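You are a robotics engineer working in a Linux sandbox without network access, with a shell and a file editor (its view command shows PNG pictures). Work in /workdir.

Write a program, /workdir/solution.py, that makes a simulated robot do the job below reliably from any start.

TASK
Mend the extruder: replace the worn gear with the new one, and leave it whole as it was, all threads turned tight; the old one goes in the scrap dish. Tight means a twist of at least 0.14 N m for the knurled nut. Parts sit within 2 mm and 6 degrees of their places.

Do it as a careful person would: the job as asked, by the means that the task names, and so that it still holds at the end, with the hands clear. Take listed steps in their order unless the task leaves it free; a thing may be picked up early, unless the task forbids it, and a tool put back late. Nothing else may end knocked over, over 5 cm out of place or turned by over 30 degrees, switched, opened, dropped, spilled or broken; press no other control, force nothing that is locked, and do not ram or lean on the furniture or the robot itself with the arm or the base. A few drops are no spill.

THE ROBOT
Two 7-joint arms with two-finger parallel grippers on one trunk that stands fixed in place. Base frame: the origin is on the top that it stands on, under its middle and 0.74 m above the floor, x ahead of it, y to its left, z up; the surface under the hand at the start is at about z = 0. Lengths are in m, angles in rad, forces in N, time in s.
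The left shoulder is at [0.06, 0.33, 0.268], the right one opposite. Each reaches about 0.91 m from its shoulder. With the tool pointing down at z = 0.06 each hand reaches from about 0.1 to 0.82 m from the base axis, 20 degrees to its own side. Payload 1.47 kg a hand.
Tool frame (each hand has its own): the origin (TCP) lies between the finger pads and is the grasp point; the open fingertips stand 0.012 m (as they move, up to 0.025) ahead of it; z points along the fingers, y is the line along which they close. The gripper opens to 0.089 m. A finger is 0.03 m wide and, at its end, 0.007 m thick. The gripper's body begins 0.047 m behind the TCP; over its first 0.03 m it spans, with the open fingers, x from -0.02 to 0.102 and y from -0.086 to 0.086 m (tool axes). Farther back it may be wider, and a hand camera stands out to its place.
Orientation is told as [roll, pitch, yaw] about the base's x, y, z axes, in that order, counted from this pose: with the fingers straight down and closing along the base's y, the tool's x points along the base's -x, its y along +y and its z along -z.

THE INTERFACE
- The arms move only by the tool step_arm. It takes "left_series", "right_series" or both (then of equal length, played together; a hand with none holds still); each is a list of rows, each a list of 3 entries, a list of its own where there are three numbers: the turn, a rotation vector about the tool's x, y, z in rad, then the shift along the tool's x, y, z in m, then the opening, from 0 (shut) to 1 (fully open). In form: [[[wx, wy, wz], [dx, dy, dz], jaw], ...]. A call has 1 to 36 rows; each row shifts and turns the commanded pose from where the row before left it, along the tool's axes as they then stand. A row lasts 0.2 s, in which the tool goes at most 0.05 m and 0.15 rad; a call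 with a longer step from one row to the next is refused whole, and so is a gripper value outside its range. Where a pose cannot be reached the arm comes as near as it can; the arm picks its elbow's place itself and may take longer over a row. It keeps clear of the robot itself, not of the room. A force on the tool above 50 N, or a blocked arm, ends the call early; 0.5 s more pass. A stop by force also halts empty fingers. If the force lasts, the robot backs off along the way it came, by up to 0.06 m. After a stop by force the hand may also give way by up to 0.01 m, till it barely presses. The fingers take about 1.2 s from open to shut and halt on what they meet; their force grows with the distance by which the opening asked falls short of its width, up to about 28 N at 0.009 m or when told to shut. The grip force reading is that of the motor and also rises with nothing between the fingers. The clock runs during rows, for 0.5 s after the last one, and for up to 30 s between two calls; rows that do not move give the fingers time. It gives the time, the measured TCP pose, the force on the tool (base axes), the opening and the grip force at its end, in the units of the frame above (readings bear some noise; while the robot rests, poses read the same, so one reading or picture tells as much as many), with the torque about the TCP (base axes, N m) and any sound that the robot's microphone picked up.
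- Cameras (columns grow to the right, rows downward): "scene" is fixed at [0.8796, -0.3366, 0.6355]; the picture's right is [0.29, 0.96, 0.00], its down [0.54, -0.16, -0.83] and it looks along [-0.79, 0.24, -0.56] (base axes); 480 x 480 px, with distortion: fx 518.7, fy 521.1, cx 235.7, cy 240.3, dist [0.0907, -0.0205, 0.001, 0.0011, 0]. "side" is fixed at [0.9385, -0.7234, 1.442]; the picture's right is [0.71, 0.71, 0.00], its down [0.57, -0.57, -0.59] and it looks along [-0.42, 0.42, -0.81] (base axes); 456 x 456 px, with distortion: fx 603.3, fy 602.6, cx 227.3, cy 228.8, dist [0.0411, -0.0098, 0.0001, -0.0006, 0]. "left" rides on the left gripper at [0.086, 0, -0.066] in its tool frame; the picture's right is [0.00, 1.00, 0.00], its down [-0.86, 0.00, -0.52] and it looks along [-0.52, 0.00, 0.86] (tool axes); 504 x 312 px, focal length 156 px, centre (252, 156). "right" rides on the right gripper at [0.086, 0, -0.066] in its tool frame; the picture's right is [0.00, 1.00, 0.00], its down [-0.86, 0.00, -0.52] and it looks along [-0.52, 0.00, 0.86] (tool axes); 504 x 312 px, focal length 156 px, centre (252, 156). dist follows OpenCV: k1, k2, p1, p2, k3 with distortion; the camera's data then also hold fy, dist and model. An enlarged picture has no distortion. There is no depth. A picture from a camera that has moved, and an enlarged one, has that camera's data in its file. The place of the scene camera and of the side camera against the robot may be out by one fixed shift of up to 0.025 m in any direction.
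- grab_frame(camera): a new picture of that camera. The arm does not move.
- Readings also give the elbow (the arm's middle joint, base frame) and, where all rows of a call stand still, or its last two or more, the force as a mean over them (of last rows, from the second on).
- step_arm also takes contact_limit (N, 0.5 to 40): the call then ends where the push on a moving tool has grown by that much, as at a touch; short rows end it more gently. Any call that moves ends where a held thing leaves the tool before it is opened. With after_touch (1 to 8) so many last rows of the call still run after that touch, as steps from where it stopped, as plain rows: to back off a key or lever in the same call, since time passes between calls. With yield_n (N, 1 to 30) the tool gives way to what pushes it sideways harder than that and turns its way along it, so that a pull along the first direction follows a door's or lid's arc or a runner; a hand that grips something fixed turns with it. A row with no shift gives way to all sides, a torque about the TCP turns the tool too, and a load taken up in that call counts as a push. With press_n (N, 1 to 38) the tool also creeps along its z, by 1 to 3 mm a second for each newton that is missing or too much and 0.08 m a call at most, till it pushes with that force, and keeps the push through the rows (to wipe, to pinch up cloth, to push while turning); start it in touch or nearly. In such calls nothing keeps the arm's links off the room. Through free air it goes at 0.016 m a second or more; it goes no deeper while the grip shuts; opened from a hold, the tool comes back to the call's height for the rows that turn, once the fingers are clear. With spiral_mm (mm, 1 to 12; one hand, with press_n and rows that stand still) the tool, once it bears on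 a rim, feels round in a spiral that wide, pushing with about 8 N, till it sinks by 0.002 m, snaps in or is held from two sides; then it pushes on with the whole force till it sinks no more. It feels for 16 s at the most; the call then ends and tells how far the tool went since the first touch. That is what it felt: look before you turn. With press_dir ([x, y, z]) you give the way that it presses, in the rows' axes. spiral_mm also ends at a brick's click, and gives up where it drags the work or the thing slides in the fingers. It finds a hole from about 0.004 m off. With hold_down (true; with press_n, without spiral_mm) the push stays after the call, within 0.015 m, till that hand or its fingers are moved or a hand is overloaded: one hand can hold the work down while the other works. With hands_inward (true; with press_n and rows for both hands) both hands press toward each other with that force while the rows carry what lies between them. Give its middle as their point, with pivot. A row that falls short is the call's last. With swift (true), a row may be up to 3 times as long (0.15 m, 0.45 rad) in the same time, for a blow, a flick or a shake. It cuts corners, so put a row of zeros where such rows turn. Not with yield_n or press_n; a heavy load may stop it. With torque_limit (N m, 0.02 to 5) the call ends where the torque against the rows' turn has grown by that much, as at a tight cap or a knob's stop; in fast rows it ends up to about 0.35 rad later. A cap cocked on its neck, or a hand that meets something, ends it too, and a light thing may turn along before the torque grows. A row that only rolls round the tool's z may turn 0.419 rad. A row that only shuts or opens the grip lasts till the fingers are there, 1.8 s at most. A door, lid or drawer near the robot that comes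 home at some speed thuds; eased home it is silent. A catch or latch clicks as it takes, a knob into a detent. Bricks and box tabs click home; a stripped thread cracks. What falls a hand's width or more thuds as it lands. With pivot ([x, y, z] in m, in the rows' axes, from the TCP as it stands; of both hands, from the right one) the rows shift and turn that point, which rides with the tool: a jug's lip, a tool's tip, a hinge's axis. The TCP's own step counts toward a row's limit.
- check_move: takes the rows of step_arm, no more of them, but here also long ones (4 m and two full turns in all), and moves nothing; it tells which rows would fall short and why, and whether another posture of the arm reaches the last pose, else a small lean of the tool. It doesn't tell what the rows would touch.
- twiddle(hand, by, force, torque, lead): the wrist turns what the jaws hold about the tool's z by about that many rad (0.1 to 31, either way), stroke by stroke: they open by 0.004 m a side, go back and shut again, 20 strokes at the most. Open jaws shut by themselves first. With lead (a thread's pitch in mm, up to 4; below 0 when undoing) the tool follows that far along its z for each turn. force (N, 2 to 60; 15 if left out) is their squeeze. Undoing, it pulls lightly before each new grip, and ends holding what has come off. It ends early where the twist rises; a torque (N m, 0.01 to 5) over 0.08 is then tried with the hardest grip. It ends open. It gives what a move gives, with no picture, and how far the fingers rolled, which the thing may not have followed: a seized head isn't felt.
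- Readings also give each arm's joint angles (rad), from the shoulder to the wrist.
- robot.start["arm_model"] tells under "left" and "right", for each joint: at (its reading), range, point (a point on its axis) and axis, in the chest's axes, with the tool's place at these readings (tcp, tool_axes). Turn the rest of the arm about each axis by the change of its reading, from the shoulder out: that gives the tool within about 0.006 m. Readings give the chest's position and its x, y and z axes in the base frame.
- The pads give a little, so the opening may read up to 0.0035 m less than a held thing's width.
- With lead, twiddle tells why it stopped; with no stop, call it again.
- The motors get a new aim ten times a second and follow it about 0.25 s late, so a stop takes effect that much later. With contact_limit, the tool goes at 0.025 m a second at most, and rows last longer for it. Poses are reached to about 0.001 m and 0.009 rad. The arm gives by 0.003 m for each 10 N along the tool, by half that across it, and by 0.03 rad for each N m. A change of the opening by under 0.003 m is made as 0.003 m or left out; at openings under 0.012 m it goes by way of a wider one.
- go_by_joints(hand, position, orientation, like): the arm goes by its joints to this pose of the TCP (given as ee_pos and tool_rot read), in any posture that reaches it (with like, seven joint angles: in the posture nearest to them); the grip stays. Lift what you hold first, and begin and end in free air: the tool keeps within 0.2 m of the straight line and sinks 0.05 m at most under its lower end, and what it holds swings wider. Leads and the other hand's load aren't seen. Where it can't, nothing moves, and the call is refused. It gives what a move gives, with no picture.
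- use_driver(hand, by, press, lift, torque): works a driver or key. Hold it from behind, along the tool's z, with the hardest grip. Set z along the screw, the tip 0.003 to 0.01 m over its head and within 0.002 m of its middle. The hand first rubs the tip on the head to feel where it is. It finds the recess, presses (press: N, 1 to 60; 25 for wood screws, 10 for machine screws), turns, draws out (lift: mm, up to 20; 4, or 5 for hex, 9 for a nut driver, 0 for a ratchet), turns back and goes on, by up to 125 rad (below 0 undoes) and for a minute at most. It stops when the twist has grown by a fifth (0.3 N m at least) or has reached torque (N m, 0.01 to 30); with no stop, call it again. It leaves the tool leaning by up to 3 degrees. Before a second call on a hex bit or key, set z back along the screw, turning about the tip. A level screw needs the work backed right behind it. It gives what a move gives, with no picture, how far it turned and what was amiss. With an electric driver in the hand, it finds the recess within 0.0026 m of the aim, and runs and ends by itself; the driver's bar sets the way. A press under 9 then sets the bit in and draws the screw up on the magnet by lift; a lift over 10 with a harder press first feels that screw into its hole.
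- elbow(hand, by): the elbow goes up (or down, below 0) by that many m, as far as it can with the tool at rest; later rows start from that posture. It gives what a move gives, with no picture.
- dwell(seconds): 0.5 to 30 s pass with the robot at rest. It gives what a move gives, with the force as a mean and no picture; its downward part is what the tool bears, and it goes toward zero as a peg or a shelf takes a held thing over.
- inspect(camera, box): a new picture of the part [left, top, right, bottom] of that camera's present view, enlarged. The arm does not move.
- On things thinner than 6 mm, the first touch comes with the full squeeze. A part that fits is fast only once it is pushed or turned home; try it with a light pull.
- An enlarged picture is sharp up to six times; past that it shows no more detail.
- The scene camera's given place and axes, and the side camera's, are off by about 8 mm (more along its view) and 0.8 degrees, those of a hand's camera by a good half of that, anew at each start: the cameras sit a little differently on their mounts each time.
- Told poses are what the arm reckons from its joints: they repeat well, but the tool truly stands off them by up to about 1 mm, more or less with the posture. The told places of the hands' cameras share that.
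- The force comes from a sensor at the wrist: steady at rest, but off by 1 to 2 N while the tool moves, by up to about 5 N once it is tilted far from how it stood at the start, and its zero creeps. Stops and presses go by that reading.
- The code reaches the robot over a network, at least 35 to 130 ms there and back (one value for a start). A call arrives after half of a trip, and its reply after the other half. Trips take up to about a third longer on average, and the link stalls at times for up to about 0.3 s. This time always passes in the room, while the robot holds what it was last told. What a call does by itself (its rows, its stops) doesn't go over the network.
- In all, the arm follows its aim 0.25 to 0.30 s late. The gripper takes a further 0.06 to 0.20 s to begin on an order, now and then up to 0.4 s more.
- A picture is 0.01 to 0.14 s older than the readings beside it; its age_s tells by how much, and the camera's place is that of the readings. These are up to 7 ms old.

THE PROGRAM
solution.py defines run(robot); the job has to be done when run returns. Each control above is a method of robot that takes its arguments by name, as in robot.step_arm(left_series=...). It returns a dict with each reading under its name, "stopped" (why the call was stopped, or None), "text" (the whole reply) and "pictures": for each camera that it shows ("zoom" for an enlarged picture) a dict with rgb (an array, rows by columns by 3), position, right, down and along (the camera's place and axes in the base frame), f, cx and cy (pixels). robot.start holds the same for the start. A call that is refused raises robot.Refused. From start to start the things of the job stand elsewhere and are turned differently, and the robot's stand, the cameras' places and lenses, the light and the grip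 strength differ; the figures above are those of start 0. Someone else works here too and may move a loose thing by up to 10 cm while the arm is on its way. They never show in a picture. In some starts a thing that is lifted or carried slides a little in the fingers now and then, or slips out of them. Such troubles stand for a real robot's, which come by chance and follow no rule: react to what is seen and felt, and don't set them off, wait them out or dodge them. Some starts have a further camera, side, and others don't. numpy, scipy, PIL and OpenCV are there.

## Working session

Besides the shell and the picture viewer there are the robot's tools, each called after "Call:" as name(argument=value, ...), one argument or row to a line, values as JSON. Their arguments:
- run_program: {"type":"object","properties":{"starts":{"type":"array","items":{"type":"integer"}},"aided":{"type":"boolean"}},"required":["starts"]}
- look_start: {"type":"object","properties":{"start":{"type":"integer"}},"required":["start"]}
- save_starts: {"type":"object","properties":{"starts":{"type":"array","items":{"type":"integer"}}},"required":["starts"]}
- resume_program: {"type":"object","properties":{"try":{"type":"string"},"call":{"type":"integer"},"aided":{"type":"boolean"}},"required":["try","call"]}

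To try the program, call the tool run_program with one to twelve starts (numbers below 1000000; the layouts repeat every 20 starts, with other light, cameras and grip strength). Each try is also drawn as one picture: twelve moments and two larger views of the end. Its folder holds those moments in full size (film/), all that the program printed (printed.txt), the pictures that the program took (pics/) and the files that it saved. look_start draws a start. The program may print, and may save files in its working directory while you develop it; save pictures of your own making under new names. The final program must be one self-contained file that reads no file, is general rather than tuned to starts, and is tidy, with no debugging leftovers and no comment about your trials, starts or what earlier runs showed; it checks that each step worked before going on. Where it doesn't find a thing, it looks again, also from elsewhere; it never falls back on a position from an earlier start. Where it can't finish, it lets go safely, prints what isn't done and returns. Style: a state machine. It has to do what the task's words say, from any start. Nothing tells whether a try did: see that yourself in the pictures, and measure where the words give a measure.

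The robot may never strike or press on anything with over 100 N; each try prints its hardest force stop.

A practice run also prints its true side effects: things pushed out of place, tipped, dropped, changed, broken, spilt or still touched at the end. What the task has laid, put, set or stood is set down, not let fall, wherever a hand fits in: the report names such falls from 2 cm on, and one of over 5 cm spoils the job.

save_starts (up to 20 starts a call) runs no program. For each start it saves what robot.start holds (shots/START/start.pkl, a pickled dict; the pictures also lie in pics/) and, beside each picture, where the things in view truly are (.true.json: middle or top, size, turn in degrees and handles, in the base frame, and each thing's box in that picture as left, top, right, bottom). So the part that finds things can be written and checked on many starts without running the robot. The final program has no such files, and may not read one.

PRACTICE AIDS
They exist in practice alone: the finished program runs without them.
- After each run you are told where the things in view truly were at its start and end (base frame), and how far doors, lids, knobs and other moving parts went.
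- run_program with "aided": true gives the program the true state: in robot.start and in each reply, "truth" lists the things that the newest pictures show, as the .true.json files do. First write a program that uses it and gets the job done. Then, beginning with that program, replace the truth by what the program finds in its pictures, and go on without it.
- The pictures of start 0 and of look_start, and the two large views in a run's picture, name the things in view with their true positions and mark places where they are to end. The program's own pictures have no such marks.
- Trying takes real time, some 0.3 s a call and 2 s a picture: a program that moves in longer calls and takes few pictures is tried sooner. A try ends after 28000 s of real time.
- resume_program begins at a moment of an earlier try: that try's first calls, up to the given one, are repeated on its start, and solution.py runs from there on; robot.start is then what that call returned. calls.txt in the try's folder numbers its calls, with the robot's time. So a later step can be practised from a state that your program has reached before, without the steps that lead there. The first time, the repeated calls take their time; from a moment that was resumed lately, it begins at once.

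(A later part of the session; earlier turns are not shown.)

Call:
run_program(
  starts=[21,25,31,32,33,34,35,36,38,39,44,49],
)

```text
start 21: the program ran to its end; ended at 697 s after 519 calls; force stops 0; side effects: none; picture: runs/043_start21/film.png
truly, at the start (base frame, m): extruder middle [0.214, -0.116, 0.045], turned 52.0 degrees; new gear middle [0.313, 0.089, 0.015], turned 116.0 degrees; extruder cover middle [0.217, -0.113, 0.08], turned 52.0 degrees; knurled nut middle [0.194, -0.142, 0.09], turned 52.0 degrees; knurled nut middle [0.239, -0.083, 0.09], turned 52.0 degrees; worn gear middle [0.22, -0.108, 0.067], turned 52.0 degrees; scrap dish top [0.242, 0.044, 0.01], turned -54.0 degrees; parts board middle [0.264, 0.064, 0.009], turned 116.0 degrees; scrap dish middle [0.242, 0.044, 0.017], turned 126.0 degrees
truly, at the end (base frame, m): extruder middle [0.212, -0.113, 0.045], turned 53.0 degrees; new gear middle [0.218, -0.106, 0.067], turned -20.0 degrees; extruder cover middle [0.214, -0.111, 0.08], turned 53.0 degrees; knurled nut middle [0.192, -0.14, 0.09], turned 14.0 degrees; knurled nut middle [0.236, -0.08, 0.09], turned 85.0 degrees; worn gear middle [0.241, 0.044, 0.019], turned -178.0 degrees; scrap dish top [0.241, 0.044, 0.01], turned -54.0 degrees; scrap dish middle [0.241, 0.044, 0.017], turned 126.0 degrees; parts board middle [0.264, 0.064, 0.009], turned 116.0 degrees
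The extruder is mended.

start 25: the program ran to its end; ended at 744 s after 561 calls; force stops 0; side effects: none; picture: runs/043_start25/film.png
truly, at the start (base frame, m): extruder middle [0.262, -0.18, 0.045], turned 39.0 degrees; new gear middle [0.301, 0.044, 0.015], turned -18.0 degrees; extruder cover middle [0.265, -0.177, 0.08], turned 39.0 degrees; knurled nut middle [0.236, -0.2, 0.09], turned 39.0 degrees; knurled nut middle [0.293, -0.154, 0.09], turned 39.0 degrees; worn gear middle [0.269, -0.173, 0.067], turned 39.0 degrees; scrap dish top [0.212, 0.022, 0.01], turned 148.0 degrees; parts board middle [0.239, 0.011, 0.009], turned 114.0 degrees; scrap dish middle [0.212, 0.022, 0.017], turned -32.0 degrees
truly, at the end (base frame, m): extruder middle [0.261, -0.176, 0.045], turned 42.0 degrees; new gear middle [0.268, -0.17, 0.067], turned -20.0 degrees; extruder cover middle [0.264, -0.174, 0.08], turned 42.0 degrees; knurled nut middle [0.237, -0.199, 0.09], turned -8.0 degrees; knurled nut middle [0.291, -0.149, 0.09], turned 21.0 degrees; worn gear middle [0.211, 0.022, 0.019], turned 95.0 degrees; scrap dish top [0.212, 0.022, 0.01], turned 148.0 degrees; scrap dish middle [0.212, 0.022, 0.017], turned -32.0 degrees; parts board middle [0.239, 0.011, 0.009], turned 114.0 degrees
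The extruder is mended.

start 31: the program ran to its end; ended at 694 s after 520 calls; force stops 0; side effects: none; picture: runs/043_start31/film.png
truly, at the start (base frame, m): extruder middle [0.34, -0.141, 0.045], turned 8.0 degrees; new gear middle [0.351, 0.049, 0.015], turned -104.0 degrees; extruder cover middle [0.344, -0.14, 0.08], turned 8.0 degrees; knurled nut middle [0.307, -0.145, 0.09], turned 8.0 degrees; knurled nut middle [0.381, -0.135, 0.09], turned 8.0 degrees; worn gear middle [0.35, -0.139, 0.067], turned 8.0 degrees; scrap dish top [0.244, 0.023, 0.01], turned -96.0 degrees; parts board middle [0.309, 0.009, 0.009], turned 71.0 degrees; scrap dish middle [0.244, 0.023, 0.017], turned 84.0 degrees
truly, at the end (base frame, m): extruder middle [0.339, -0.138, 0.045], turned 7.0 degrees; new gear middle [0.35, -0.137, 0.067], turned -49.0 degrees; extruder cover middle [0.344, -0.138, 0.08], turned 7.0 degrees; knurled nut middle [0.307, -0.142, 0.09], turned 21.0 degrees; knurled nut middle [0.38, -0.133, 0.09], turned -41.0 degrees; worn gear middle [0.244, 0.022, 0.019], turned -51.0 degrees; scrap dish top [0.244, 0.023, 0.01], turned -96.0 degrees; scrap dish middle [0.244, 0.023, 0.017], turned 84.0 degrees; parts board middle [0.309, 0.009, 0.009], turned 71.0 degrees
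The extruder is mended.

start 32: the program ran to its end; ended at 735 s after 504 calls; force stops 0; side effects: none; picture: runs/043_start32/film.png
truly, at the start (base frame, m): extruder middle [0.363, -0.046, 0.045], turned 91.0 degrees; new gear middle [0.44, 0.177, 0.009], turned 28.0 degrees; extruder cover middle [0.363, -0.042, 0.08], turned 91.0 degrees; knurled nut middle [0.364, -0.079, 0.09], turned 91.0 degrees; knurled nut middle [0.362, -0.005, 0.09], turned 91.0 degrees; worn gear middle [0.363, -0.036, 0.067], turned 91.0 degrees; scrap dish top [0.338, 0.105, 0.01], turned 54.0 degrees; parts board middle [0.371, 0.113, 0.009], turned 73.0 degrees; scrap dish middle [0.338, 0.105, 0.017], turned -126.0 degrees
truly, at the end (base frame, m): extruder middle [0.362, -0.045, 0.045], turned 93.0 degrees; new gear middle [0.361, -0.035, 0.067], turned 65.0 degrees; extruder cover middle [0.361, -0.04, 0.08], turned 93.0 degrees; knurled nut middle [0.364, -0.078, 0.09], turned 147.0 degrees; knurled nut middle [0.359, -0.004, 0.09], turned 52.0 degrees; worn gear middle [0.338, 0.104, 0.019], turned 104.0 degrees; scrap dish top [0.338, 0.105, 0.01], turned 54.0 degrees; scrap dish middle [0.338, 0.105, 0.017], turned -126.0 degrees; parts board middle [0.371, 0.113, 0.009], turned 73.0 degrees; orange t-shirt middle [0.335, 0.566, 0.026], its own corners (two of the hem, then the upper outer ends) [[0.424, 0.519, 0.002], [0.307, 0.637, 0.002], [0.288, 0.615, 0.016], [0.358, 0.492, 0.001]], the middle of its top edge [0.227, 0.63, 0.008], 20% lying open
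The extruder is mended.

start 33: the program ran to its end; ended at 736 s after 555 calls; force stops 0; side effects: none; picture: runs/043_start33/film.png
truly, at the start (base frame, m): extruder middle [0.246, -0.132, 0.045], turned 128.0 degrees; new gear middle [0.375, 0.055, 0.015], turned -104.0 degrees; extruder cover middle [0.244, -0.129, 0.08], turned 128.0 degrees; knurled nut middle [0.267, -0.158, 0.09], turned 128.0 degrees; knurled nut middle [0.221, -0.1, 0.09], turned 128.0 degrees; worn gear middle [0.24, -0.124, 0.067], turned 128.0 degrees; scrap dish top [0.316, 0.043, 0.01], turned 174.0 degrees; scrap dish middle [0.315, 0.043, 0.017], turned -6.0 degrees; parts board middle [0.308, 0.11, 0.009], turned 63.0 degrees
truly, at the end (base frame, m): extruder middle [0.246, -0.133, 0.045], turned 127.0 degrees; new gear middle [0.24, -0.125, 0.067], turned -150.0 degrees; extruder cover middle [0.243, -0.13, 0.08], turned 127.0 degrees; knurled nut middle [0.266, -0.159, 0.09], turned -119.0 degrees; knurled nut middle [0.221, -0.1, 0.09], turned 130.0 degrees; worn gear middle [0.275, 0.026, 0.015], turned 124.0 degrees; scrap dish top [0.292, 0.039, 0.008], turned 160.0 degrees; scrap dish middle [0.292, 0.038, 0.015], turned -20.0 degrees; parts board middle [0.308, 0.11, 0.009], turned 63.0 degrees
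park_nut: stopped in row 11 (left hand): the held thing left the tool; the commanded pose is now the measured one
The extruder is mended.

start 34: the program ran to its end; ended at 698 s after 527 calls; force stops 0; side effects: none; picture: runs/043_start34/film.png
truly, at the start (base frame, m): extruder middle [0.293, -0.171, 0.045], turned 118.0 degrees; new gear middle [0.452, 0.048, 0.015], turned -28.0 degrees; extruder cover middle [0.291, -0.167, 0.08], turned 118.0 degrees; knurled nut middle [0.308, -0.2, 0.09], turned 118.0 degrees; knurled nut middle [0.274, -0.134, 0.09], turned 118.0 degrees; worn gear middle [0.288, -0.162, 0.067], turned 118.0 degrees; scrap dish top [0.369, 0.057, 0.01], turned -116.0 degrees; parts board middle [0.41, 0.037, 0.009], turned 64.0 degrees; scrap dish middle [0.369, 0.057, 0.017], turned 64.0 degrees
truly, at the end (base frame, m): extruder middle [0.29, -0.17, 0.045], turned 116.0 degrees; new gear middle [0.286, -0.161, 0.067], turned -54.0 degrees; extruder cover middle [0.289, -0.167, 0.08], turned 116.0 degrees; knurled nut middle [0.305, -0.199, 0.09], turned -78.0 degrees; knurled nut middle [0.272, -0.133, 0.09], turned -155.0 degrees; worn gear middle [0.369, 0.057, 0.019], turned 106.0 degrees; scrap dish top [0.369, 0.057, 0.01], turned -116.0 degrees; scrap dish middle [0.369, 0.057, 0.017], turned 64.0 degrees; parts board middle [0.41, 0.037, 0.009], turned 64.0 degrees
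The extruder is mended.

start 35: the program ran to its end; ended at 715 s after 576 calls; force stops 0; side effects: none; picture: runs/043_start35/film.png
truly, at the start (base frame, m): extruder middle [0.318, -0.024, 0.045], turned 126.0 degrees; new gear middle [0.442, 0.235, 0.015], turned 157.0 degrees; extruder cover middle [0.315, -0.021, 0.08], turned 126.0 degrees; knurled nut middle [0.337, -0.051, 0.09], turned 126.0 degrees; knurled nut middle [0.294, 0.009, 0.09], turned 126.0 degrees; worn gear middle [0.312, -0.016, 0.067], turned 126.0 degrees; scrap dish top [0.326, 0.187, 0.01], turned -87.0 degrees; parts board middle [0.355, 0.213, 0.009], turned 75.0 degrees; scrap dish middle [0.326, 0.187, 0.017], turned 93.0 degrees
truly, at the end (base frame, m): extruder middle [0.317, -0.024, 0.045], turned 126.0 degrees; new gear middle [0.311, -0.016, 0.067], turned -136.0 degrees; extruder cover middle [0.314, -0.02, 0.08], turned 126.0 degrees; knurled nut middle [0.336, -0.051, 0.09], turned 175.0 degrees; knurled nut middle [0.292, 0.009, 0.09], turned -172.0 degrees; worn gear middle [0.326, 0.186, 0.019], turned 54.0 degrees; scrap dish top [0.326, 0.187, 0.01], turned -87.0 degrees; scrap dish middle [0.326, 0.187, 0.017], turned 93.0 degrees; parts board middle [0.355, 0.213, 0.009], turned 75.0 degrees; orange t-shirt middle [0.335, 0.616, 0.026], its own corners (two of the hem, then the upper outer ends) [[0.424, 0.569, 0.002], [0.307, 0.687, 0.002], [0.288, 0.665, 0.016], [0.358, 0.542, 0.001]], the middle of its top edge [0.227, 0.68, 0.008], 20% lying open
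park_nut: stopped in row 21 (right hand): the held thing left the tool; the commanded pose is now the measured one
The extruder is mended.

start 36: the program ran to its end; ended at 675 s after 512 calls; force stops 0; side effects: none; picture: runs/043_start36/film.png
truly, at the start (base frame, m): extruder middle [0.236, -0.144, 0.045], turned 88.0 degrees; new gear middle [0.31, 0.064, 0.015], turned -132.0 degrees; extruder cover middle [0.236, -0.14, 0.08], turned 88.0 degrees; knurled nut middle [0.234, -0.177, 0.09], turned 88.0 degrees; knurled nut middle [0.237, -0.103, 0.09], turned 88.0 degrees; worn gear middle [0.236, -0.134, 0.067], turned 88.0 degrees; scrap dish top [0.306, -0.024, 0.01], turned 1.0 degrees; scrap dish middle [0.306, -0.024, 0.017], turned -179.0 degrees; parts board middle [0.244, 0.033, 0.009], turned 84.0 degrees
truly, at the end (base frame, m): extruder middle [0.234, -0.144, 0.045], turned 85.0 degrees; new gear middle [0.235, -0.134, 0.067], turned -162.0 degrees; extruder cover middle [0.234, -0.14, 0.08], turned 85.0 degrees; knurled nut middle [0.231, -0.177, 0.09], turned 45.0 degrees; knurled nut middle [0.238, -0.103, 0.09], turned -151.0 degrees; worn gear middle [0.306, -0.024, 0.019], turned 131.0 degrees; scrap dish top [0.306, -0.024, 0.01], turned 1.0 degrees; scrap dish middle [0.306, -0.024, 0.017], turned -179.0 degrees; parts board middle [0.244, 0.033, 0.009], turned 84.0 degrees
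The extruder is mended.

start 38: the program ran to its end; ended at 743 s after 539 calls; force stops 0; side effects: none; picture: runs/043_start38/film.png
truly, at the start (base frame, m): extruder middle [0.349, -0.217, 0.045], turned 86.0 degrees; new gear middle [0.324, -0.033, 0.015], turned -85.0 degrees; extruder cover middle [0.349, -0.213, 0.08], turned 86.0 degrees; knurled nut middle [0.346, -0.25, 0.09], turned 86.0 degrees; knurled nut middle [0.352, -0.176, 0.09], turned 86.0 degrees; worn gear middle [0.35, -0.207, 0.067], turned 86.0 degrees; scrap dish top [0.258, 0.046, 0.01], turned -38.0 degrees; scrap dish middle [0.258, 0.046, 0.017], turned 142.0 degrees; parts board middle [0.23, -0.007, 0.009], turned 97.0 degrees
truly, at the end (base frame, m): extruder middle [0.356, -0.198, 0.045], turned 90.0 degrees; new gear middle [0.356, -0.188, 0.067], turned -145.0 degrees; extruder cover middle [0.355, -0.194, 0.08], turned 90.0 degrees; knurled nut middle [0.356, -0.231, 0.09], turned 45.0 degrees; knurled nut middle [0.356, -0.157, 0.09], turned -155.0 degrees; worn gear middle [0.259, 0.046, 0.019], turned 91.0 degrees; scrap dish top [0.259, 0.046, 0.01], turned -38.0 degrees; scrap dish middle [0.259, 0.046, 0.017], turned 142.0 degrees; parts board middle [0.23, -0.007, 0.009], turned 97.0 degrees
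The extruder is mended.

start 39: the program ran to its end; ended at 703 s after 525 calls; force stops 0; side effects: none; picture: runs/043_start39/film.png
truly, at the start (base frame, m): extruder middle [0.204, 0.028, 0.045], turned 29.0 degrees; new gear middle [0.353, 0.193, 0.015], turned -131.0 degrees; extruder cover middle [0.207, 0.03, 0.08], turned 29.0 degrees; knurled nut middle [0.175, 0.013, 0.09], turned 29.0 degrees; knurled nut middle [0.24, 0.048, 0.09], turned 29.0 degrees; worn gear middle [0.213, 0.033, 0.067], turned 29.0 degrees; scrap dish top [0.221, 0.21, 0.01], turned -94.0 degrees; orange t-shirt middle [0.285, 0.616, 0.026], its own corners (two of the hem, then the upper outer ends) [[0.374, 0.569, 0.002], [0.257, 0.687, 0.002], [0.238, 0.665, 0.016], [0.307, 0.542, 0.001]], the middle of its top edge [0.177, 0.68, 0.008], 20% lying open; parts board middle [0.278, 0.219, 0.009], turned 101.0 degrees; scrap dish middle [0.221, 0.21, 0.017], turned 86.0 degrees
truly, at the end (base frame, m): extruder middle [0.206, 0.027, 0.045], turned 29.0 degrees; new gear middle [0.215, 0.031, 0.067], turned -159.0 degrees; extruder cover middle [0.209, 0.028, 0.08], turned 29.0 degrees; knurled nut middle [0.177, 0.011, 0.09], turned 36.0 degrees; knurled nut middle [0.242, 0.047, 0.09], turned 133.0 degrees; worn gear middle [0.222, 0.21, 0.019], turned 41.0 degrees; scrap dish top [0.221, 0.21, 0.01], turned -94.0 degrees; scrap dish middle [0.221, 0.21, 0.017], turned 86.0 degrees; parts board middle [0.278, 0.219, 0.009], turned 101.0 degrees; orange t-shirt middle [0.285, 0.616, 0.026], its own corners (two of the hem, then the upper outer ends) [[0.374, 0.569, 0.002], [0.257, 0.687, 0.002], [0.238, 0.665, 0.016], [0.307, 0.542, 0.001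]], the middle of its top edge [0.177, 0.68, 0.008], 20% lying open
The extruder is mended.

start 44: the program ran to its end; ended at 756 s after 547 calls; force stops 0; side effects: none; picture: runs/043_start44/film.png
truly, at the start (base frame, m): extruder middle [0.362, -0.018, 0.045], turned 176.0 degrees; new gear middle [0.306, 0.195, 0.009], turned 108.0 degrees; extruder cover middle [0.358, -0.018, 0.08], turned 176.0 degrees; knurled nut middle [0.395, -0.021, 0.09], turned 176.0 degrees; knurled nut middle [0.322, -0.015, 0.09], turned 176.0 degrees; worn gear middle [0.352, -0.018, 0.067], turned 176.0 degrees; scrap dish top [0.196, 0.152, 0.01], turned -81.0 degrees; parts board middle [0.209, 0.195, 0.009], turned 135.0 degrees; scrap dish middle [0.196, 0.152, 0.017], turned 99.0 degrees
truly, at the end (base frame, m): extruder middle [0.361, -0.02, 0.045], turned 174.0 degrees; new gear middle [0.351, -0.019, 0.067], turned 40.0 degrees; extruder cover middle [0.357, -0.019, 0.08], turned 173.0 degrees; knurled nut middle [0.393, -0.024, 0.09], turned -120.0 degrees; knurled nut middle [0.32, -0.015, 0.09], turned 136.0 degrees; worn gear middle [0.196, 0.152, 0.019], turned -126.0 degrees; scrap dish top [0.196, 0.153, 0.01], turned -81.0 degrees; scrap dish middle [0.196, 0.153, 0.017], turned 99.0 degrees; parts board middle [0.209, 0.195, 0.009], turned 135.0 degrees
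fit_gear: the new gear does not stand between the fingers
The extruder is mended.

start 49: the program ran to its end; ended at 780 s after 526 calls; force stops 0; side effects: none; picture: runs/043_start49/film.png
truly, at the start (base frame, m): extruder middle [0.345, -0.126, 0.045], turned 106.0 degrees; new gear middle [0.474, 0.128, 0.015], turned -137.0 degrees; extruder cover middle [0.344, -0.122, 0.08], turned 106.0 degrees; knurled nut middle [0.354, -0.158, 0.09], turned 106.0 degrees; knurled nut middle [0.333, -0.087, 0.09], turned 106.0 degrees; worn gear middle [0.342, -0.116, 0.067], turned 106.0 degrees; scrap dish top [0.302, 0.133, 0.01], turned 97.0 degrees; scrap dish middle [0.302, 0.133, 0.017], turned -83.0 degrees; parts board middle [0.393, 0.165, 0.009], turned 83.0 degrees
truly, at the end (base frame, m): extruder middle [0.343, -0.128, 0.045], turned 108.0 degrees; new gear middle [0.341, -0.118, 0.067], turned -79.0 degrees; extruder cover middle [0.342, -0.124, 0.08], turned 108.0 degrees; knurled nut middle [0.354, -0.159, 0.09], turned 21.0 degrees; knurled nut middle [0.33, -0.089, 0.09], turned -82.0 degrees; worn gear middle [0.301, 0.132, 0.019], turned 58.0 degrees; scrap dish top [0.302, 0.133, 0.01], turned 97.0 degrees; scrap dish middle [0.302, 0.133, 0.017], turned -83.0 degrees; orange t-shirt middle [0.385, 0.566, 0.026], its own corners (two of the hem, then the upper outer ends) [[0.474, 0.519, 0.002], [0.357, 0.637, 0.002], [0.338, 0.615, 0.016], [0.408, 0.492, 0.001]], the middle of its top edge [0.277, 0.63, 0.008], 20% lying open; parts board middle [0.393, 0.165, 0.009], turned 83.0 degrees
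The extruder is mended.
```

```bash
cd /workdir; rm -rf dev/src_043; cp -r src dev/src_043; cat dev/sum.py; python3 dev/sum.py runs/043* | sed 's/rej([^)]*)//g' | cut -c1-330
```

```text
"""sum.py runs/NNN_* : short summary of logs"""
import sys,re
for d in sys.argv[1:]:
    L=open(d+'/log.txt').read().split('\n')
    out=[]; aims=0; side=None
    for l in L:
        t=l[:7].strip()
        if '     . ' in l:
            side=l.split(' . ')[1][0]
            if 'sound' in l or 'heard' in l or 'thud' in l or 'crack' in l: out.append(f"[{t} SND {l[l.rfind('['):][:80]}]")
        if ' AIM ' in l: aims+=1
        if 'caught at' in l: out.append(f"aims{aims}/{l.split()[-1]}"); aims=0
        if 'scrapped' in l: out.append('dish'+l.split()[-1])
        if 'UNWOUND' in l: out.append('UNWOUND')
        if 'LIMITED' in l and 'LIM' not in out: out.append('LIM')
        if 'touch at' in l: out.append('t'+l.split()[-1])
        if 'TROUBLE' in l: out.append(f"\n   !! {l.strip()[:150]}\n  ")
        if 'HUNT' in l: out.append('HUNT('+l.split('HUNT')[1].split('[')[0].strip()+')')
        if 'calibrated' in l: out.append('misfit'+l.split()[-1])
        if 'rolled' in l and 'come off' not in l: out.append('tw:'+('ok' if 'asked' in l else 'NO')+re.search(r"rolled: ([-\d.]+)",l).group(1))
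        if 'accept' in l and 'False' in l: out.append(f"rej({t},{' '.join(l.split()[2:-1][:4])[:26]})")
    ex=[l for l in L if 'min elbow' in l]
    print(d.split('/')[-1],side,'t',L[-2][:7].strip(),'elbow',ex[-1].split()[-1],' '.join(out))
043_start21 l t 696.7 elbow -0.019 misfit0.61 dish0.239 HUNT(new gear) aims2/10.8 aims1/9.53 t4.43 aims1/4.06 tw:ok0.035 t5.07 aims1/4.51 tw:ok0.279 dish0.239
043_start25 l t 744.0 elbow -0.002 misfit1.79 UNWOUND dish0.24 HUNT(new gear) aims5/11.74 aims1/8.28 t4.48 aims1/3.81 tw:ok0.175 t5.52 t5.07 aims2/3.99 tw:ok0.262 dish0.242
043_start31 l t 694.2 elbow 0.0209 misfit0.56 dish0.246 HUNT(new gear) aims1/10.94 aims1/9.66 t4.77 aims1/3.94 tw:ok0.279 t4.84 aims1/4.14 tw:ok0.279 dish0.247
043_start32 r t 734.5 elbow -0.007 misfit0.43 dish0.237 HUNT(new gear) aims1/10.72 aims1/9.67 t4.51 aims1/3.61 tw:NO0.506 tw:ok0.017 t4.3 aims1/3.87 tw:ok0.175 dish0.237
043_start33 l t 735.9 elbow -0.0399 misfit0.56 [154.2 SND ['heard: thud']] 
   !! 154.2 TROUBLE park_nut Trouble('stopped in row 11 (left hand): the held thing left the tool; the commanded pose is now the measured one')
    HUNT(nut) dish0.242 HUNT(new gear) aims4/10.29 aims1/9.34 t4.42 aims1/3.77 tw:ok0.297 t4.62 aims1/3.76 tw:ok0.175 dish0.231
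043_start34 l t 697.6 elbow -0.04 misfit0.43 dish0.245 HUNT(new gear) aims1/10.88 aims1/9.64 t4.16 aims1/3.33 tw:ok0.297 t4.93 aims1/3.27 tw:ok0.279 dish0.246
043_start35 r t 714.8 elbow -0.0149 misfit0.76 [157.2 SND ['heard: thud']] 
   !! 157.2 TROUBLE park_nut Trouble('stopped in row 21 (right hand): the held thing left the tool; the commanded pose is now the measured one')
    HUNT(nut) dish0.24 HUNT(new gear)  aims6/10.02 aims1/8.36 t4.06 aims1/3.35 tw:ok0.017 t4.17 aims1/3.35 tw:ok0.017 dish0.237
043_start36 l t 675.1 elbow 0.0091 misfit0.75 dish0.226 HUNT(new gear) aims1/11.31 aims1/10.35 t4.73 aims1/3.97 tw:ok0.017 t4.74 aims1/4.43 tw:ok0.157 dish0.229
043_start38 l t 742.6 elbow 0.0309 misfit0.95  HUNT(cover) HUNT(extruder) dish0.236 HUNT(new gear) aims1/11.24 aims1/8.76 t2.63 aims1/2.17 tw:ok0.175 t3.25 aims1/2.43 tw:ok0.157 dish0.239
043_start39 r t 703.3 elbow -0.0009 misfit0.68 dish0.237 HUNT(new gear)     aims1/10.04 aims1/8.87 t4.16 aims1/3.65 tw:ok0.297 t4.07 aims1/3.55 tw:ok0.035 dish0.24
043_start44 r t 755.9 elbow -0.039 misfit0.62 dish0.247 HUNT(new gear)       
   !! 416.8 TROUBLE fit_gear Trouble('the new gear does not stand between the fingers')
    HUNT(new gear) aims1/10.45 aims1/8.19 t3.99 aims1/3.5 tw:ok0.017 t4.5 aims1/3.91 tw:ok0.297 dish0.249
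043_start49 r t 779.7 elbow -0.071 misfit0.61 UNWOUND dish0.235 HUNT(new gear)     aims1/10.48 aims1/9.38 t4.68 aims1/3.9 tw:ok0.279 t4.79 aims1/4.37 tw:ok0.279 dish0.237
```

```bash
cd /workdir; grep "STATE\|accept cover\|accept extruder\|calibrated" runs/043_start38/log.txt | cut -c1-130; grep "patch green\|scrapped\|STATE scrap" runs/043_start33/log.txt | cut -c1-130
```

```text
    0.0 STATE survey 0 min elbow x 0.0309
    2.2 STATE calibrate 0 min elbow x 0.0309
   28.6    calibrated [ 6.89 -1.72 -9.27] [-0.027  -0.0193  0.0119] [ 348.37 -213.58   82.07] yaw 84.7 tilt [ 0.3 -0. ] misfit 0.9
   41.2 STATE undo_nut 0 min elbow x 0.0309
   44.3    accept cover v17 True q0.88 [ 349.2  -213.96   83.39] yaw 84.7 tilt [-0.8 -0.7]
  149.0 STATE park_nut 0 min elbow x 0.0309
  163.1 STATE undo_nut 1 min elbow x 0.0309
  167.2    accept cover v32 True q0.86 [ 346.81 -212.14   82.23] yaw 83.2 tilt [-1.  -0.9]
  276.4 STATE park_nut 1 min elbow x 0.0309
  295.1 STATE park_cover 0 min elbow x 0.0309
  299.1    accept cover v46 False q0.42 [ 349.22 -203.03   84.1 ] yaw 81.3 tilt [-3.2 -0.5]
  301.0    accept cover v48 True q0.87 [ 347.17 -200.69   82.03] yaw 94.2 tilt [-0.  -0.9]
  308.3    accept cover v49 True q0.85 [ 345.84 -201.89   82.95] yaw 94.3 tilt [ 0.  -0.6]
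  313.8    accept cover v50 True q0.88 [ 346.59 -202.17   81.92] yaw 94.1 tilt [-0.1 -1. ]
  332.3    accept cover v53 True q0.94 [389.37  84.89   5.76] yaw 138.4 tilt [ 0.6 -1.1]
  332.3 STATE scrap_gear 0 min elbow x 0.0309
  337.6    accept extruder v56 True q0.70 [ 347.06 -200.88   84.08] yaw 93.9 tilt [-0.4 -0.4]
  371.9 STATE scrap_gear 0 min elbow x 0.0309
  377.5 STATE fit_gear 0 min elbow x 0.0309
  399.9    accept extruder v72 True q0.75 [ 345.5  -202.51   84.08] yaw 93.9 tilt [-0.4 -0.4]
  413.5    accept extruder v76 True q0.78 [ 345.36 -201.86   84.08] yaw 94.0 tilt [-0.4 -0.4]
  413.5 STATE fit_cover 0 min elbow x 0.0309
  415.7    accept cover v78 True q1.00 [388.15  86.75   4.94] yaw 138.3 tilt [ 1.  -1.2]
  424.1    accept cover v79 True q0.88 [389.62  84.26   5.86] yaw 138.3 tilt [ 0.5 -0.9]
  432.3    accept extruder v81 True q0.58 [ 345.4  -201.68   84.08] yaw 94.2 tilt [-0.4 -0.4]
  444.6    accept cover v86 True q0.94 [ 346.12 -201.49   81.58] yaw 93.9 tilt [-0.3 -1. ]
  444.6 STATE start_nut 0 min elbow x 0.0309
  487.4 STATE tighten_nut 0 min elbow x 0.0309
  587.1 STATE start_nut 1 min elbow x 0.0309
  634.0 STATE tighten_nut 1 min elbow x 0.0309
  731.7 STATE inspect 0 min elbow x 0.0309
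  733.6    accept cover v125 True q0.71 [ 355.36 -194.51   82.39] yaw 89.5 tilt [ 0.5 -0.5]
  735.9    accept cover v127 True q0.79 [ 354.85 -194.45   81.71] yaw 89.3 tilt [-0.7 -0.8]
  741.1 STATE let_go 1 min elbow x 0.0309
  741.1 STATE withdraw 1 min elbow x 0.0309
    0.0    patch green v0 q0.68 [334.66  59.68  25.  ] yaw 85.2 tilt [0. 0.]
    0.0    patch green v0 q0.69 [313.9   60.54  25.  ] yaw 86.5 tilt [0. 0.]
    0.0    patch green v0 q0.94 [310.56  40.87  25.  ] yaw 174.1 tilt [0. 0.]
    0.0    patch green v0 q0.82 [333.72  52.93  25.  ] yaw 175.0 tilt [0. 0.]
  333.7 STATE scrap_gear 0 min elbow x -0.0399
  352.2    patch green v61 q0.93 [314.78  41.1   24.09] yaw 173.9 tilt [0. 0.]
  352.2    patch green v62 q0.94 [314.74  41.4   24.09] yaw 174.0 tilt [0. 0.]
  371.6 STATE scrap_gear 0 min elbow x -0.0399
  375.2    patch green v65 q0.94 [313.17  39.02  24.09] yaw 172.2 tilt [0. 0.]
  375.2    patch green v66 q0.95 [313.14  38.91  24.09] yaw 172.5 tilt [0. 0.]
  375.2    scrapped True v67 0.242
  734.4    patch green v129 q0.95 [291.43  37.79  24.09] yaw 160.1 tilt [0. 0.]
  734.4    patch green v130 q0.95 [291.37  37.95  24.09] yaw 160.3 tilt [0. 0.]
  734.4    scrapped True v131 0.231
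```

```bash
cd /workdir && ls && wc -l src/*.py && cat dev/build.sh && ls runs | tail -15
```

```text
dev
pics
runs
shots
solution.py
src
start0
   82 src/a_head.py
  127 src/b_shapes.py
  153 src/c_vision.py
  177 src/d_hand.py
  158 src/e_find.py
  507 src/f_cell.py
  392 src/g_job.py
 1596 total
#!/bin/sh
# build.sh [final]
cd /workdir
if [ "$1" = final ]; then cat src/[a-g]_*.py > solution.py; else cat src/[a-g]_*.py dev/log.py $1 > solution.py; fi
python3 -c "import ast;ast.parse(open('solution.py').read())" && wc -l solution.py
041_start24
041_start26
042_start24
043_start21
043_start25
043_start31
043_start32
043_start33
043_start34
043_start35
043_start36
043_start38
043_start39
043_start44
043_start49
```

```bash
cd /workdir && cat src/a_head.py src/b_shapes.py src/c_vision.py
```

```text
"""Mend the extruder: nuts and cover off, worn gear to the scrap dish, new gear in, cover on, nuts tight.

One hand does the work. Its camera is first calibrated on the cover. Parts are found by fitting
models of their edges to enlarged pictures, on the table as well as between the fingers.
Lengths are in metres; a pose is a 4 x 4 matrix; a part's origin is the middle of its top face.
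"""
from collections import Counter, namedtuple
from contextlib import suppress
from enum import Enum
from itertools import product

import cv2
import numpy as np
from scipy import ndimage
from scipy.spatial import KDTree
from scipy.spatial.transform import Rotation

MM = 0.001
TURN = 2 * np.pi
X, Y, UP = np.eye(3)
ZERO = np.zeros(3)


# ---------------------------------------------------------------- poses

def rotvec(v):
    return cv2.Rodrigues(np.asarray(v, float))[0]


def turn_of(R):
    return Rotation.from_matrix(R[:3, :3]).as_rotvec()


def pose(at=(0, 0, 0), yaw=0.0, R=None):
    T = np.eye(4)
    T[:3, :3] = rotvec(UP * yaw) if R is None else R
    T[:3, 3] = at
    return T


def apply(T, points):
    return np.asarray(points) @ T[:3, :3].T + T[:3, 3]


def place(T):
    return T[:3, 3].copy()


def heading(T):
    return np.arctan2(-T[0, 1], T[1, 1])


def tilt(T):
    return np.arccos(np.clip(T[2, 2], -1, 1))


def righted(T, by):
    """The pose turned by that angle toward the upright."""
    return pose(place(T), R=rotvec(unit(np.cross(T[:3, 2], UP)) * by) @ T[:3, :3])


def length(v):
    return np.linalg.norm(v, axis=-1)


def unit(v):
    return v / (length(v)[..., None] + 1e-12)


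def flat(v):
    return np.asarray(v) * (1, 1, 0)


def radial(angle):
    return np.stack([np.cos(angle), np.sin(angle), np.zeros_like(angle)], -1)


def wrap(angle, period=TURN):
    return (angle + period / 2) % period - period / 2


inverse = np.linalg.inv


# ---------------------------------------------------------------- the parts' edges
# An edge model takes the camera's place in the part's frame and gives points with their tangents.

STUD_X, STUD_TOP, STUD_RADIUS = 37 * MM, 5 * MM, 2.5 * MM
PIN_X, PIN_TOP = 6 * MM, -11.7 * MM
COVER_HALF = np.array([46, 23]) * MM
COVER_HEIGHT = 8 * MM
NUT_HEIGHT, GEAR_HEIGHT = 13 * MM, 17 * MM
GEAR_SEAT = np.array([PIN_X, 0, -9 * MM])


def join(*edges):
    return tuple(np.concatenate(column) for column in zip(*edges))


def ring(centre, radius, count, phase=0.0):
    out = radial((np.arange(count) + phase) * TURN / count)
    return centre + radius * out, np.cross(UP, out)


def line(a, b, step):
    a, b = np.asarray(a, float), np.asarray(b, float)
    count = max(2, round(length(b - a) / step))
    return a + np.outer((np.arange(count) + 0.5) / count, b - a), np.tile(unit(b - a), (count, 1))


def box(half, z, step, corner=1.5 * MM):
    hx, hy = half
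    sides = [((hx, corner - hy, z), (hx, hy - corner, z)), ((hx - corner, hy, z), (corner - hx, hy, z))]
    return join(*(line(np.multiply(a, s), np.multiply(b, s), step)
                  for a, b in sides for s in ((1, 1, 1), (-1, -1, 1))))


def teeth(count, root, tip, stations):
    """Both flanks of every tooth; root and tip are (radius, half width)."""
    out = radial(np.arange(count) * TURN / count)
    side = np.cross(UP, out)
    return join(*((out * (root[0] + s * (tip[0] - root[0])) + sign * side * (root[1] + s * (tip[1] - root[1])),
                   unit(out * (tip[0] - root[0]) + sign * side * (tip[1] - root[1])))
                  for s in stations for sign in (1, -1)))


def rod(a, b, radius, eye, step):
    """The two outlines of a cylinder as seen from the eye."""
    a, b = np.asarray(a, float), np.asarray(b, float)
    side = radius * unit(np.cross(b - a, eye - (a + b) / 2))
    return join(line(a + side, b + side, step), line(a - side, b - side, step))


def facing(edges, eye, least=0.5):
    """The points of a round outline on the side toward the eye."""
    keep = unit(flat(edges[0])) @ unit(eye) > least * length(flat(unit(eye))) + 0.1
    return edges[0][keep], edges[1][keep]


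def lowered(edges, depth):
    return edges[0] - depth * UP, edges[1]


def cover_edges(eye):
    points, along = top = box(COVER_HALF, 0, 2 * MM)
    near = ((eye - points) * np.cross(along, UP)).sum(1) > 0.01
    windows = [ring(X * x, 9 * MM, 24) for x in (-13 * MM, 13 * MM)]
    return join(top, lowered((points[near], along[near]), COVER_HEIGHT), *windows)


class Wheel:
    """A toothed disc with a hub under it; root and tip are a tooth's (radius, half width)."""

    def __init__(self, count, root, tip, thickness, hub, height, bore):
        self.count, self.thickness, self.hub, self.height, self.bore = count, thickness, hub, height, bore
        self.radius = (root[0] + tip[0]) / 2
        self.rim = self.flanks = teeth(count, root, tip, (0.35, 0.65))
        if tip[1]:
            lands = [ring(0, root[0] + 0.16 * MM, count, 0.5), ring(0, tip[0] - 0.25 * MM, count)]
            self.rim, self.flanks = join(self.flanks, *lands), (np.zeros((0, 3)),) * 2
        self.ridges = join(ring(0, root[0], count, 0.5), ring(0, tip[0], count))
        self.turns = np.arange(5) * TURN / count / 5
        self.hull = np.concatenate([ring(0, tip[0], 24)[0], ring(-UP * thickness, tip[0], 24)[0],
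                                    ring(-UP * height, hub, 24)[0]])

    def rough(self, eye):
        circle = ring(0, self.radius, 44)
        return self.seen_from(eye, circle, circle, 20)

    def edges(self, eye):
        return self.seen_from(eye, self.rim, self.flanks, 40)

    def seen_from(self, eye, rim, far_rim, count):
        rise, down = unit(eye + UP * self.thickness / 2)[2], -UP * self.thickness
        bore, collar = ring(0, self.bore, count), ring(-UP * self.height, self.hub, count)
        if rise > 0.45:
            return join(rim, lowered(facing(far_rim, eye), self.thickness), bore)
        if rise < -0.45:
            return join(lowered(rim, self.thickness), facing(far_rim, eye), lowered(bore, self.height), collar)
        near = facing(rim, eye, 0)
        parts = [near, lowered(near, self.thickness), rod(ZERO, down, self.radius, eye, 1.5 * MM),
                 *(line(p, p + down, 3 * MM) for p in facing(self.ridges, eye, 0.3)[0])]
        if rise < 0.2:
            parts += [facing(collar, eye, 0), rod(down, -UP * self.height, self.hub, eye, MM)]
        if abs(rise) > 0.2:
            parts += [lowered(bore, self.height * (rise < 0)),
                      lowered(facing(rim, eye * (-1, -1, 1), 0), self.thickness * (rise < 0))]
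        return join(*parts)


NUT_SHAPE = Wheel(24, (10.37 * MM, 1.3 * MM), (11.07 * MM, 0), 10 * MM, 6.6 * MM, NUT_HEIGHT, 2.75 * MM)
GEAR_SHAPE = Wheel(34, (15.77 * MM, 1.25 * MM), (18.2 * MM, 0.25 * MM), 8 * MM, 6 * MM, GEAR_HEIGHT, 2.6 * MM)


def stud_edges(eye, at=ZERO, foot=0.5 * MM):
    """A stud that stands at that point of the cover's top, from the height foot upward."""
    return join(rod(at + foot * UP, at + (STUD_TOP - 0.8 * MM) * UP, STUD_RADIUS, eye, 0.5 * MM),
                ring(at + STUD_TOP * UP, 1.7 * MM, 12))


def frame_edges(eye):
    """The opened extruder. Its origin is where the middle of the cover's top belongs."""
    tubes = [rod((a * MM, 8.5 * MM, -23 * MM), (b * MM, 8.5 * MM, -23 * MM), 2 * MM, eye, 2 * MM)
             for a, b in ((-52, -7), (19, 52))]
    studs = [stud_edges(eye, X * x, -7 * MM) for x in (-STUD_X, STUD_X)]
    return join(*studs, *tubes,
                ring(np.array([6, 13.5, -19.7]) * MM, 5.5 * MM, 24),
                ring(np.array([PIN_X, 0, PIN_TOP]), 1.7 * MM, 16),
                box((45 * MM, 22.5 * MM), -26.5 * MM, 4 * MM))


# ---------------------------------------------------------------- fitting edges to pictures

def sample(image, uv, how=cv2.INTER_LINEAR):
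    uv = uv.astype(np.float32)
    return cv2.remap(image, uv[..., 0], uv[..., 1], how)


class View:
    """A picture with its camera; mount is the correction of the camera's told pose."""

    def __init__(self, picture, mount=np.eye(4)):
        self.rgb = picture['rgb'].astype(np.float32)
        self.tone = np.sqrt(self.rgb + 10) / 12
        self.size = np.array(self.rgb.shape[1::-1])
        self.f = picture['f']
        self.centre = np.array([picture['cx'], picture['cy']]) - 0.5
        u, _, v = np.linalg.svd(np.stack([picture['right'], picture['down'], picture['along']], 1))
        self.told = pose(picture['position'], R=u @ v)
        self.flows = {}
        self.correct(mount)

    def correct(self, mount):
        camera = self.told @ mount
        self.axes, self.eye = camera[:3, :3], place(camera)

    def project(self, points):
        q = (points - self.eye) @ self.axes
        return self.centre + self.f * q[..., :2] / np.maximum(q[..., 2:], MM)

    def ray(self, uv):
        q = (np.asarray(uv) - self.centre) / self.f
        return np.concatenate([q, np.ones_like(q[..., :1])], -1) @ self.axes.T

    def onto(self, uv, z):
        ray = self.ray(uv)
        return self.eye + ray * (z - self.eye[2]) / np.minimum(ray[..., 2:], -1e-3)

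    def scale(self, point):
        """Pixels to the metre at that point."""
        return self.f / max((point - self.eye) @ self.axes[:, 2], MM)

    def flow(self, blur):
        """The direction of the edges as a double-angle vector, near length 1 on a clear edge."""
        blur = round(blur * 2) / 2
        if blur not in self.flows:
            smooth = cv2.GaussianBlur(self.tone, (0, 0), blur)
            gx, gy = (cv2.Sobel(smooth, -1, *order, scale=1 / 8) for order in ((1, 0), (0, 1)))
            xx, yy, xy = (gx * gx).sum(2), (gy * gy).sum(2), (gx * gy).sum(2)
            self.flows[blur] = np.dstack([xx - yy, 2 * xy]) / (xx + yy + (0.02 / blur) ** 2)[..., None]
        return self.flows[blur]

    def outline(self, model, T):
        """The model's points in the room, their pixels and their normals in the picture."""
        points, along = model(apply(inverse(T), self.eye))
        points, along = apply(T, points), along @ T[:3, :3].T
        uv = self.project(points)
        return points, uv, unit((self.project(points + 0.1 * MM * along) - uv)[:, ::-1] * (1, -1))

    def match(self, model, T, reach):
        """Looks across each of the model's edges, reach pixels either way, for an edge that runs alike."""
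        points, uv, normal = self.outline(model, T)
        steps = np.arange(-reach - 2.5, reach + 2.6, 0.5)
        profile = sample(self.tone, uv[:, None] + steps[:, None] * normal[:, None], cv2.INTER_CUBIC)
        slope = length(ndimage.gaussian_filter1d(profile, 1.2, axis=1, order=1, mode='nearest'))[:, 4:-4]
        steps = steps[5:-5]
        peaks = slope[:, 1:-1] * (slope[:, 1:-1] >= np.maximum(slope[:, :-2], slope[:, 2:]))
        k, i = (peaks * np.exp(-0.5 * (steps / reach) ** 2)).argmax(1), np.arange(len(uv))
        a, b, c = slope[i, k], slope[i, k + 1], slope[i, k + 2]
        found = uv + normal * (steps[k] + 0.25 * (a - c) / np.minimum(a - 2 * b + c, -1e-6))[:, None]
        alike = (sample(self.flow(1), found[None])[0] * doubled(normal)).sum(1) > 0.1
        ok = (peaks[i, k] > 0.006) & alike & ((uv > 3) & (uv < self.size - 4)).all(1)
        return Match(self, apply(inverse(T), points[ok]), found[ok], normal[ok], len(uv))


class Match(namedtuple('Match', 'view points found normal sought')):
    def misfit(self, T):
        """The misfit in pixels, its slope with a shift of each point, and the points in the room."""
        view, points = self.view, apply(T, self.points)
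        uv = view.project(points)
        inward = -(self.normal * (uv - view.centre)).sum(1) / view.f
        depth = (points - view.eye) @ view.axes[:, 2]
        slope = np.c_[self.normal, inward] @ view.axes.T * (view.f / depth)[:, None]
        return ((uv - self.found) * self.normal).sum(1), slope, points


Fit = namedtuple('Fit', 'quality pose')


def doubled(normal):
    return np.stack([normal[:, 0] ** 2 - normal[:, 1] ** 2, 2 * normal[:, 0] * normal[:, 1]], 1)


def nudged(T, step):
    """Shifts a pose and turns it about its own origin."""
    return pose(place(T) + step[:3], R=rotvec(step[3:]) @ T[:3, :3])


def solve(slopes, misfit, tolerance, stiffness=0.0, strain=0.0):
    """One robust least-squares step, held back by springs of that stiffness."""
    weighted = slopes.T / (1 + (misfit / tolerance) ** 2)
    springs = np.eye(slopes.shape[1]) * stiffness
    return -np.linalg.solve(weighted @ slopes + springs, weighted @ misfit + stiffness * strain)


def quality(views, model, T):
    """The share of the model's edges that the pictures show just there."""
    matches = [view.match(model, T, 1.5) for view in views]
    return sum((abs(m.misfit(T)[0]) < 0.8).sum() for m in matches) / sum(m.sought for m in matches)


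def refine(views, model, T, play, axes=np.eye(3), reaches=(4, 2.5, 1.5)):
    """Fits a pose to the edges near it; play says how far it may shift along and turn about the axes."""
    basis = np.kron(np.eye(2), axes) * play
    moved = np.zeros(6)
    for reach in reaches:
        matches = [view.match(model, T, reach) for view in views]
        for _ in range(3):
            misfit, slope, points = join(*(m.misfit(T) for m in matches))
            slopes = np.c_[slope, np.cross(points - place(T), slope)] @ basis
            step = solve(slopes, misfit, reach / 3, 2.0, moved)
            T, moved = nudged(T, basis @ step), moved + step
    return Fit(quality(views, model, T), T)


def search(views, model, guesses, shifts, step, keep=3):
    """Tries every guess at every shift; gives the best poses that differ."""
    flows = [view.flow(max(1, 0.5 * step * view.scale(place(guesses[0])))) for view in views]
    found = []
    for T in guesses:
        score = np.zeros(len(shifts))
        for view, flow in zip(views, flows):
            points, _, normal = view.outline(model, T)
            score += (sample(flow, view.project(points + shifts[:, None])) * doubled(normal)).sum(2).mean(1)
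        for _ in range(keep):
            top = score.argmax()
            found.append(Fit(score[top] / len(views), pose(shifts[top]) @ T))
            score[length(shifts - shifts[top]) < 3 * step] = -np.inf
    return sorted(found, key=lambda fit: -fit.quality)[:keep]


def grid(*spans):
    """All sums of steps along (direction, half range, step)."""
    shifts = np.zeros((1, 3))
    for direction, half, step in spans:
        count = round(half / step)
        shifts = (shifts[:, None] + np.outer(np.arange(-count, count + 1) * step, direction)).reshape(-1, 3)
    return shifts


def best(fits):
    return max(fits, key=lambda fit: fit.quality)
```

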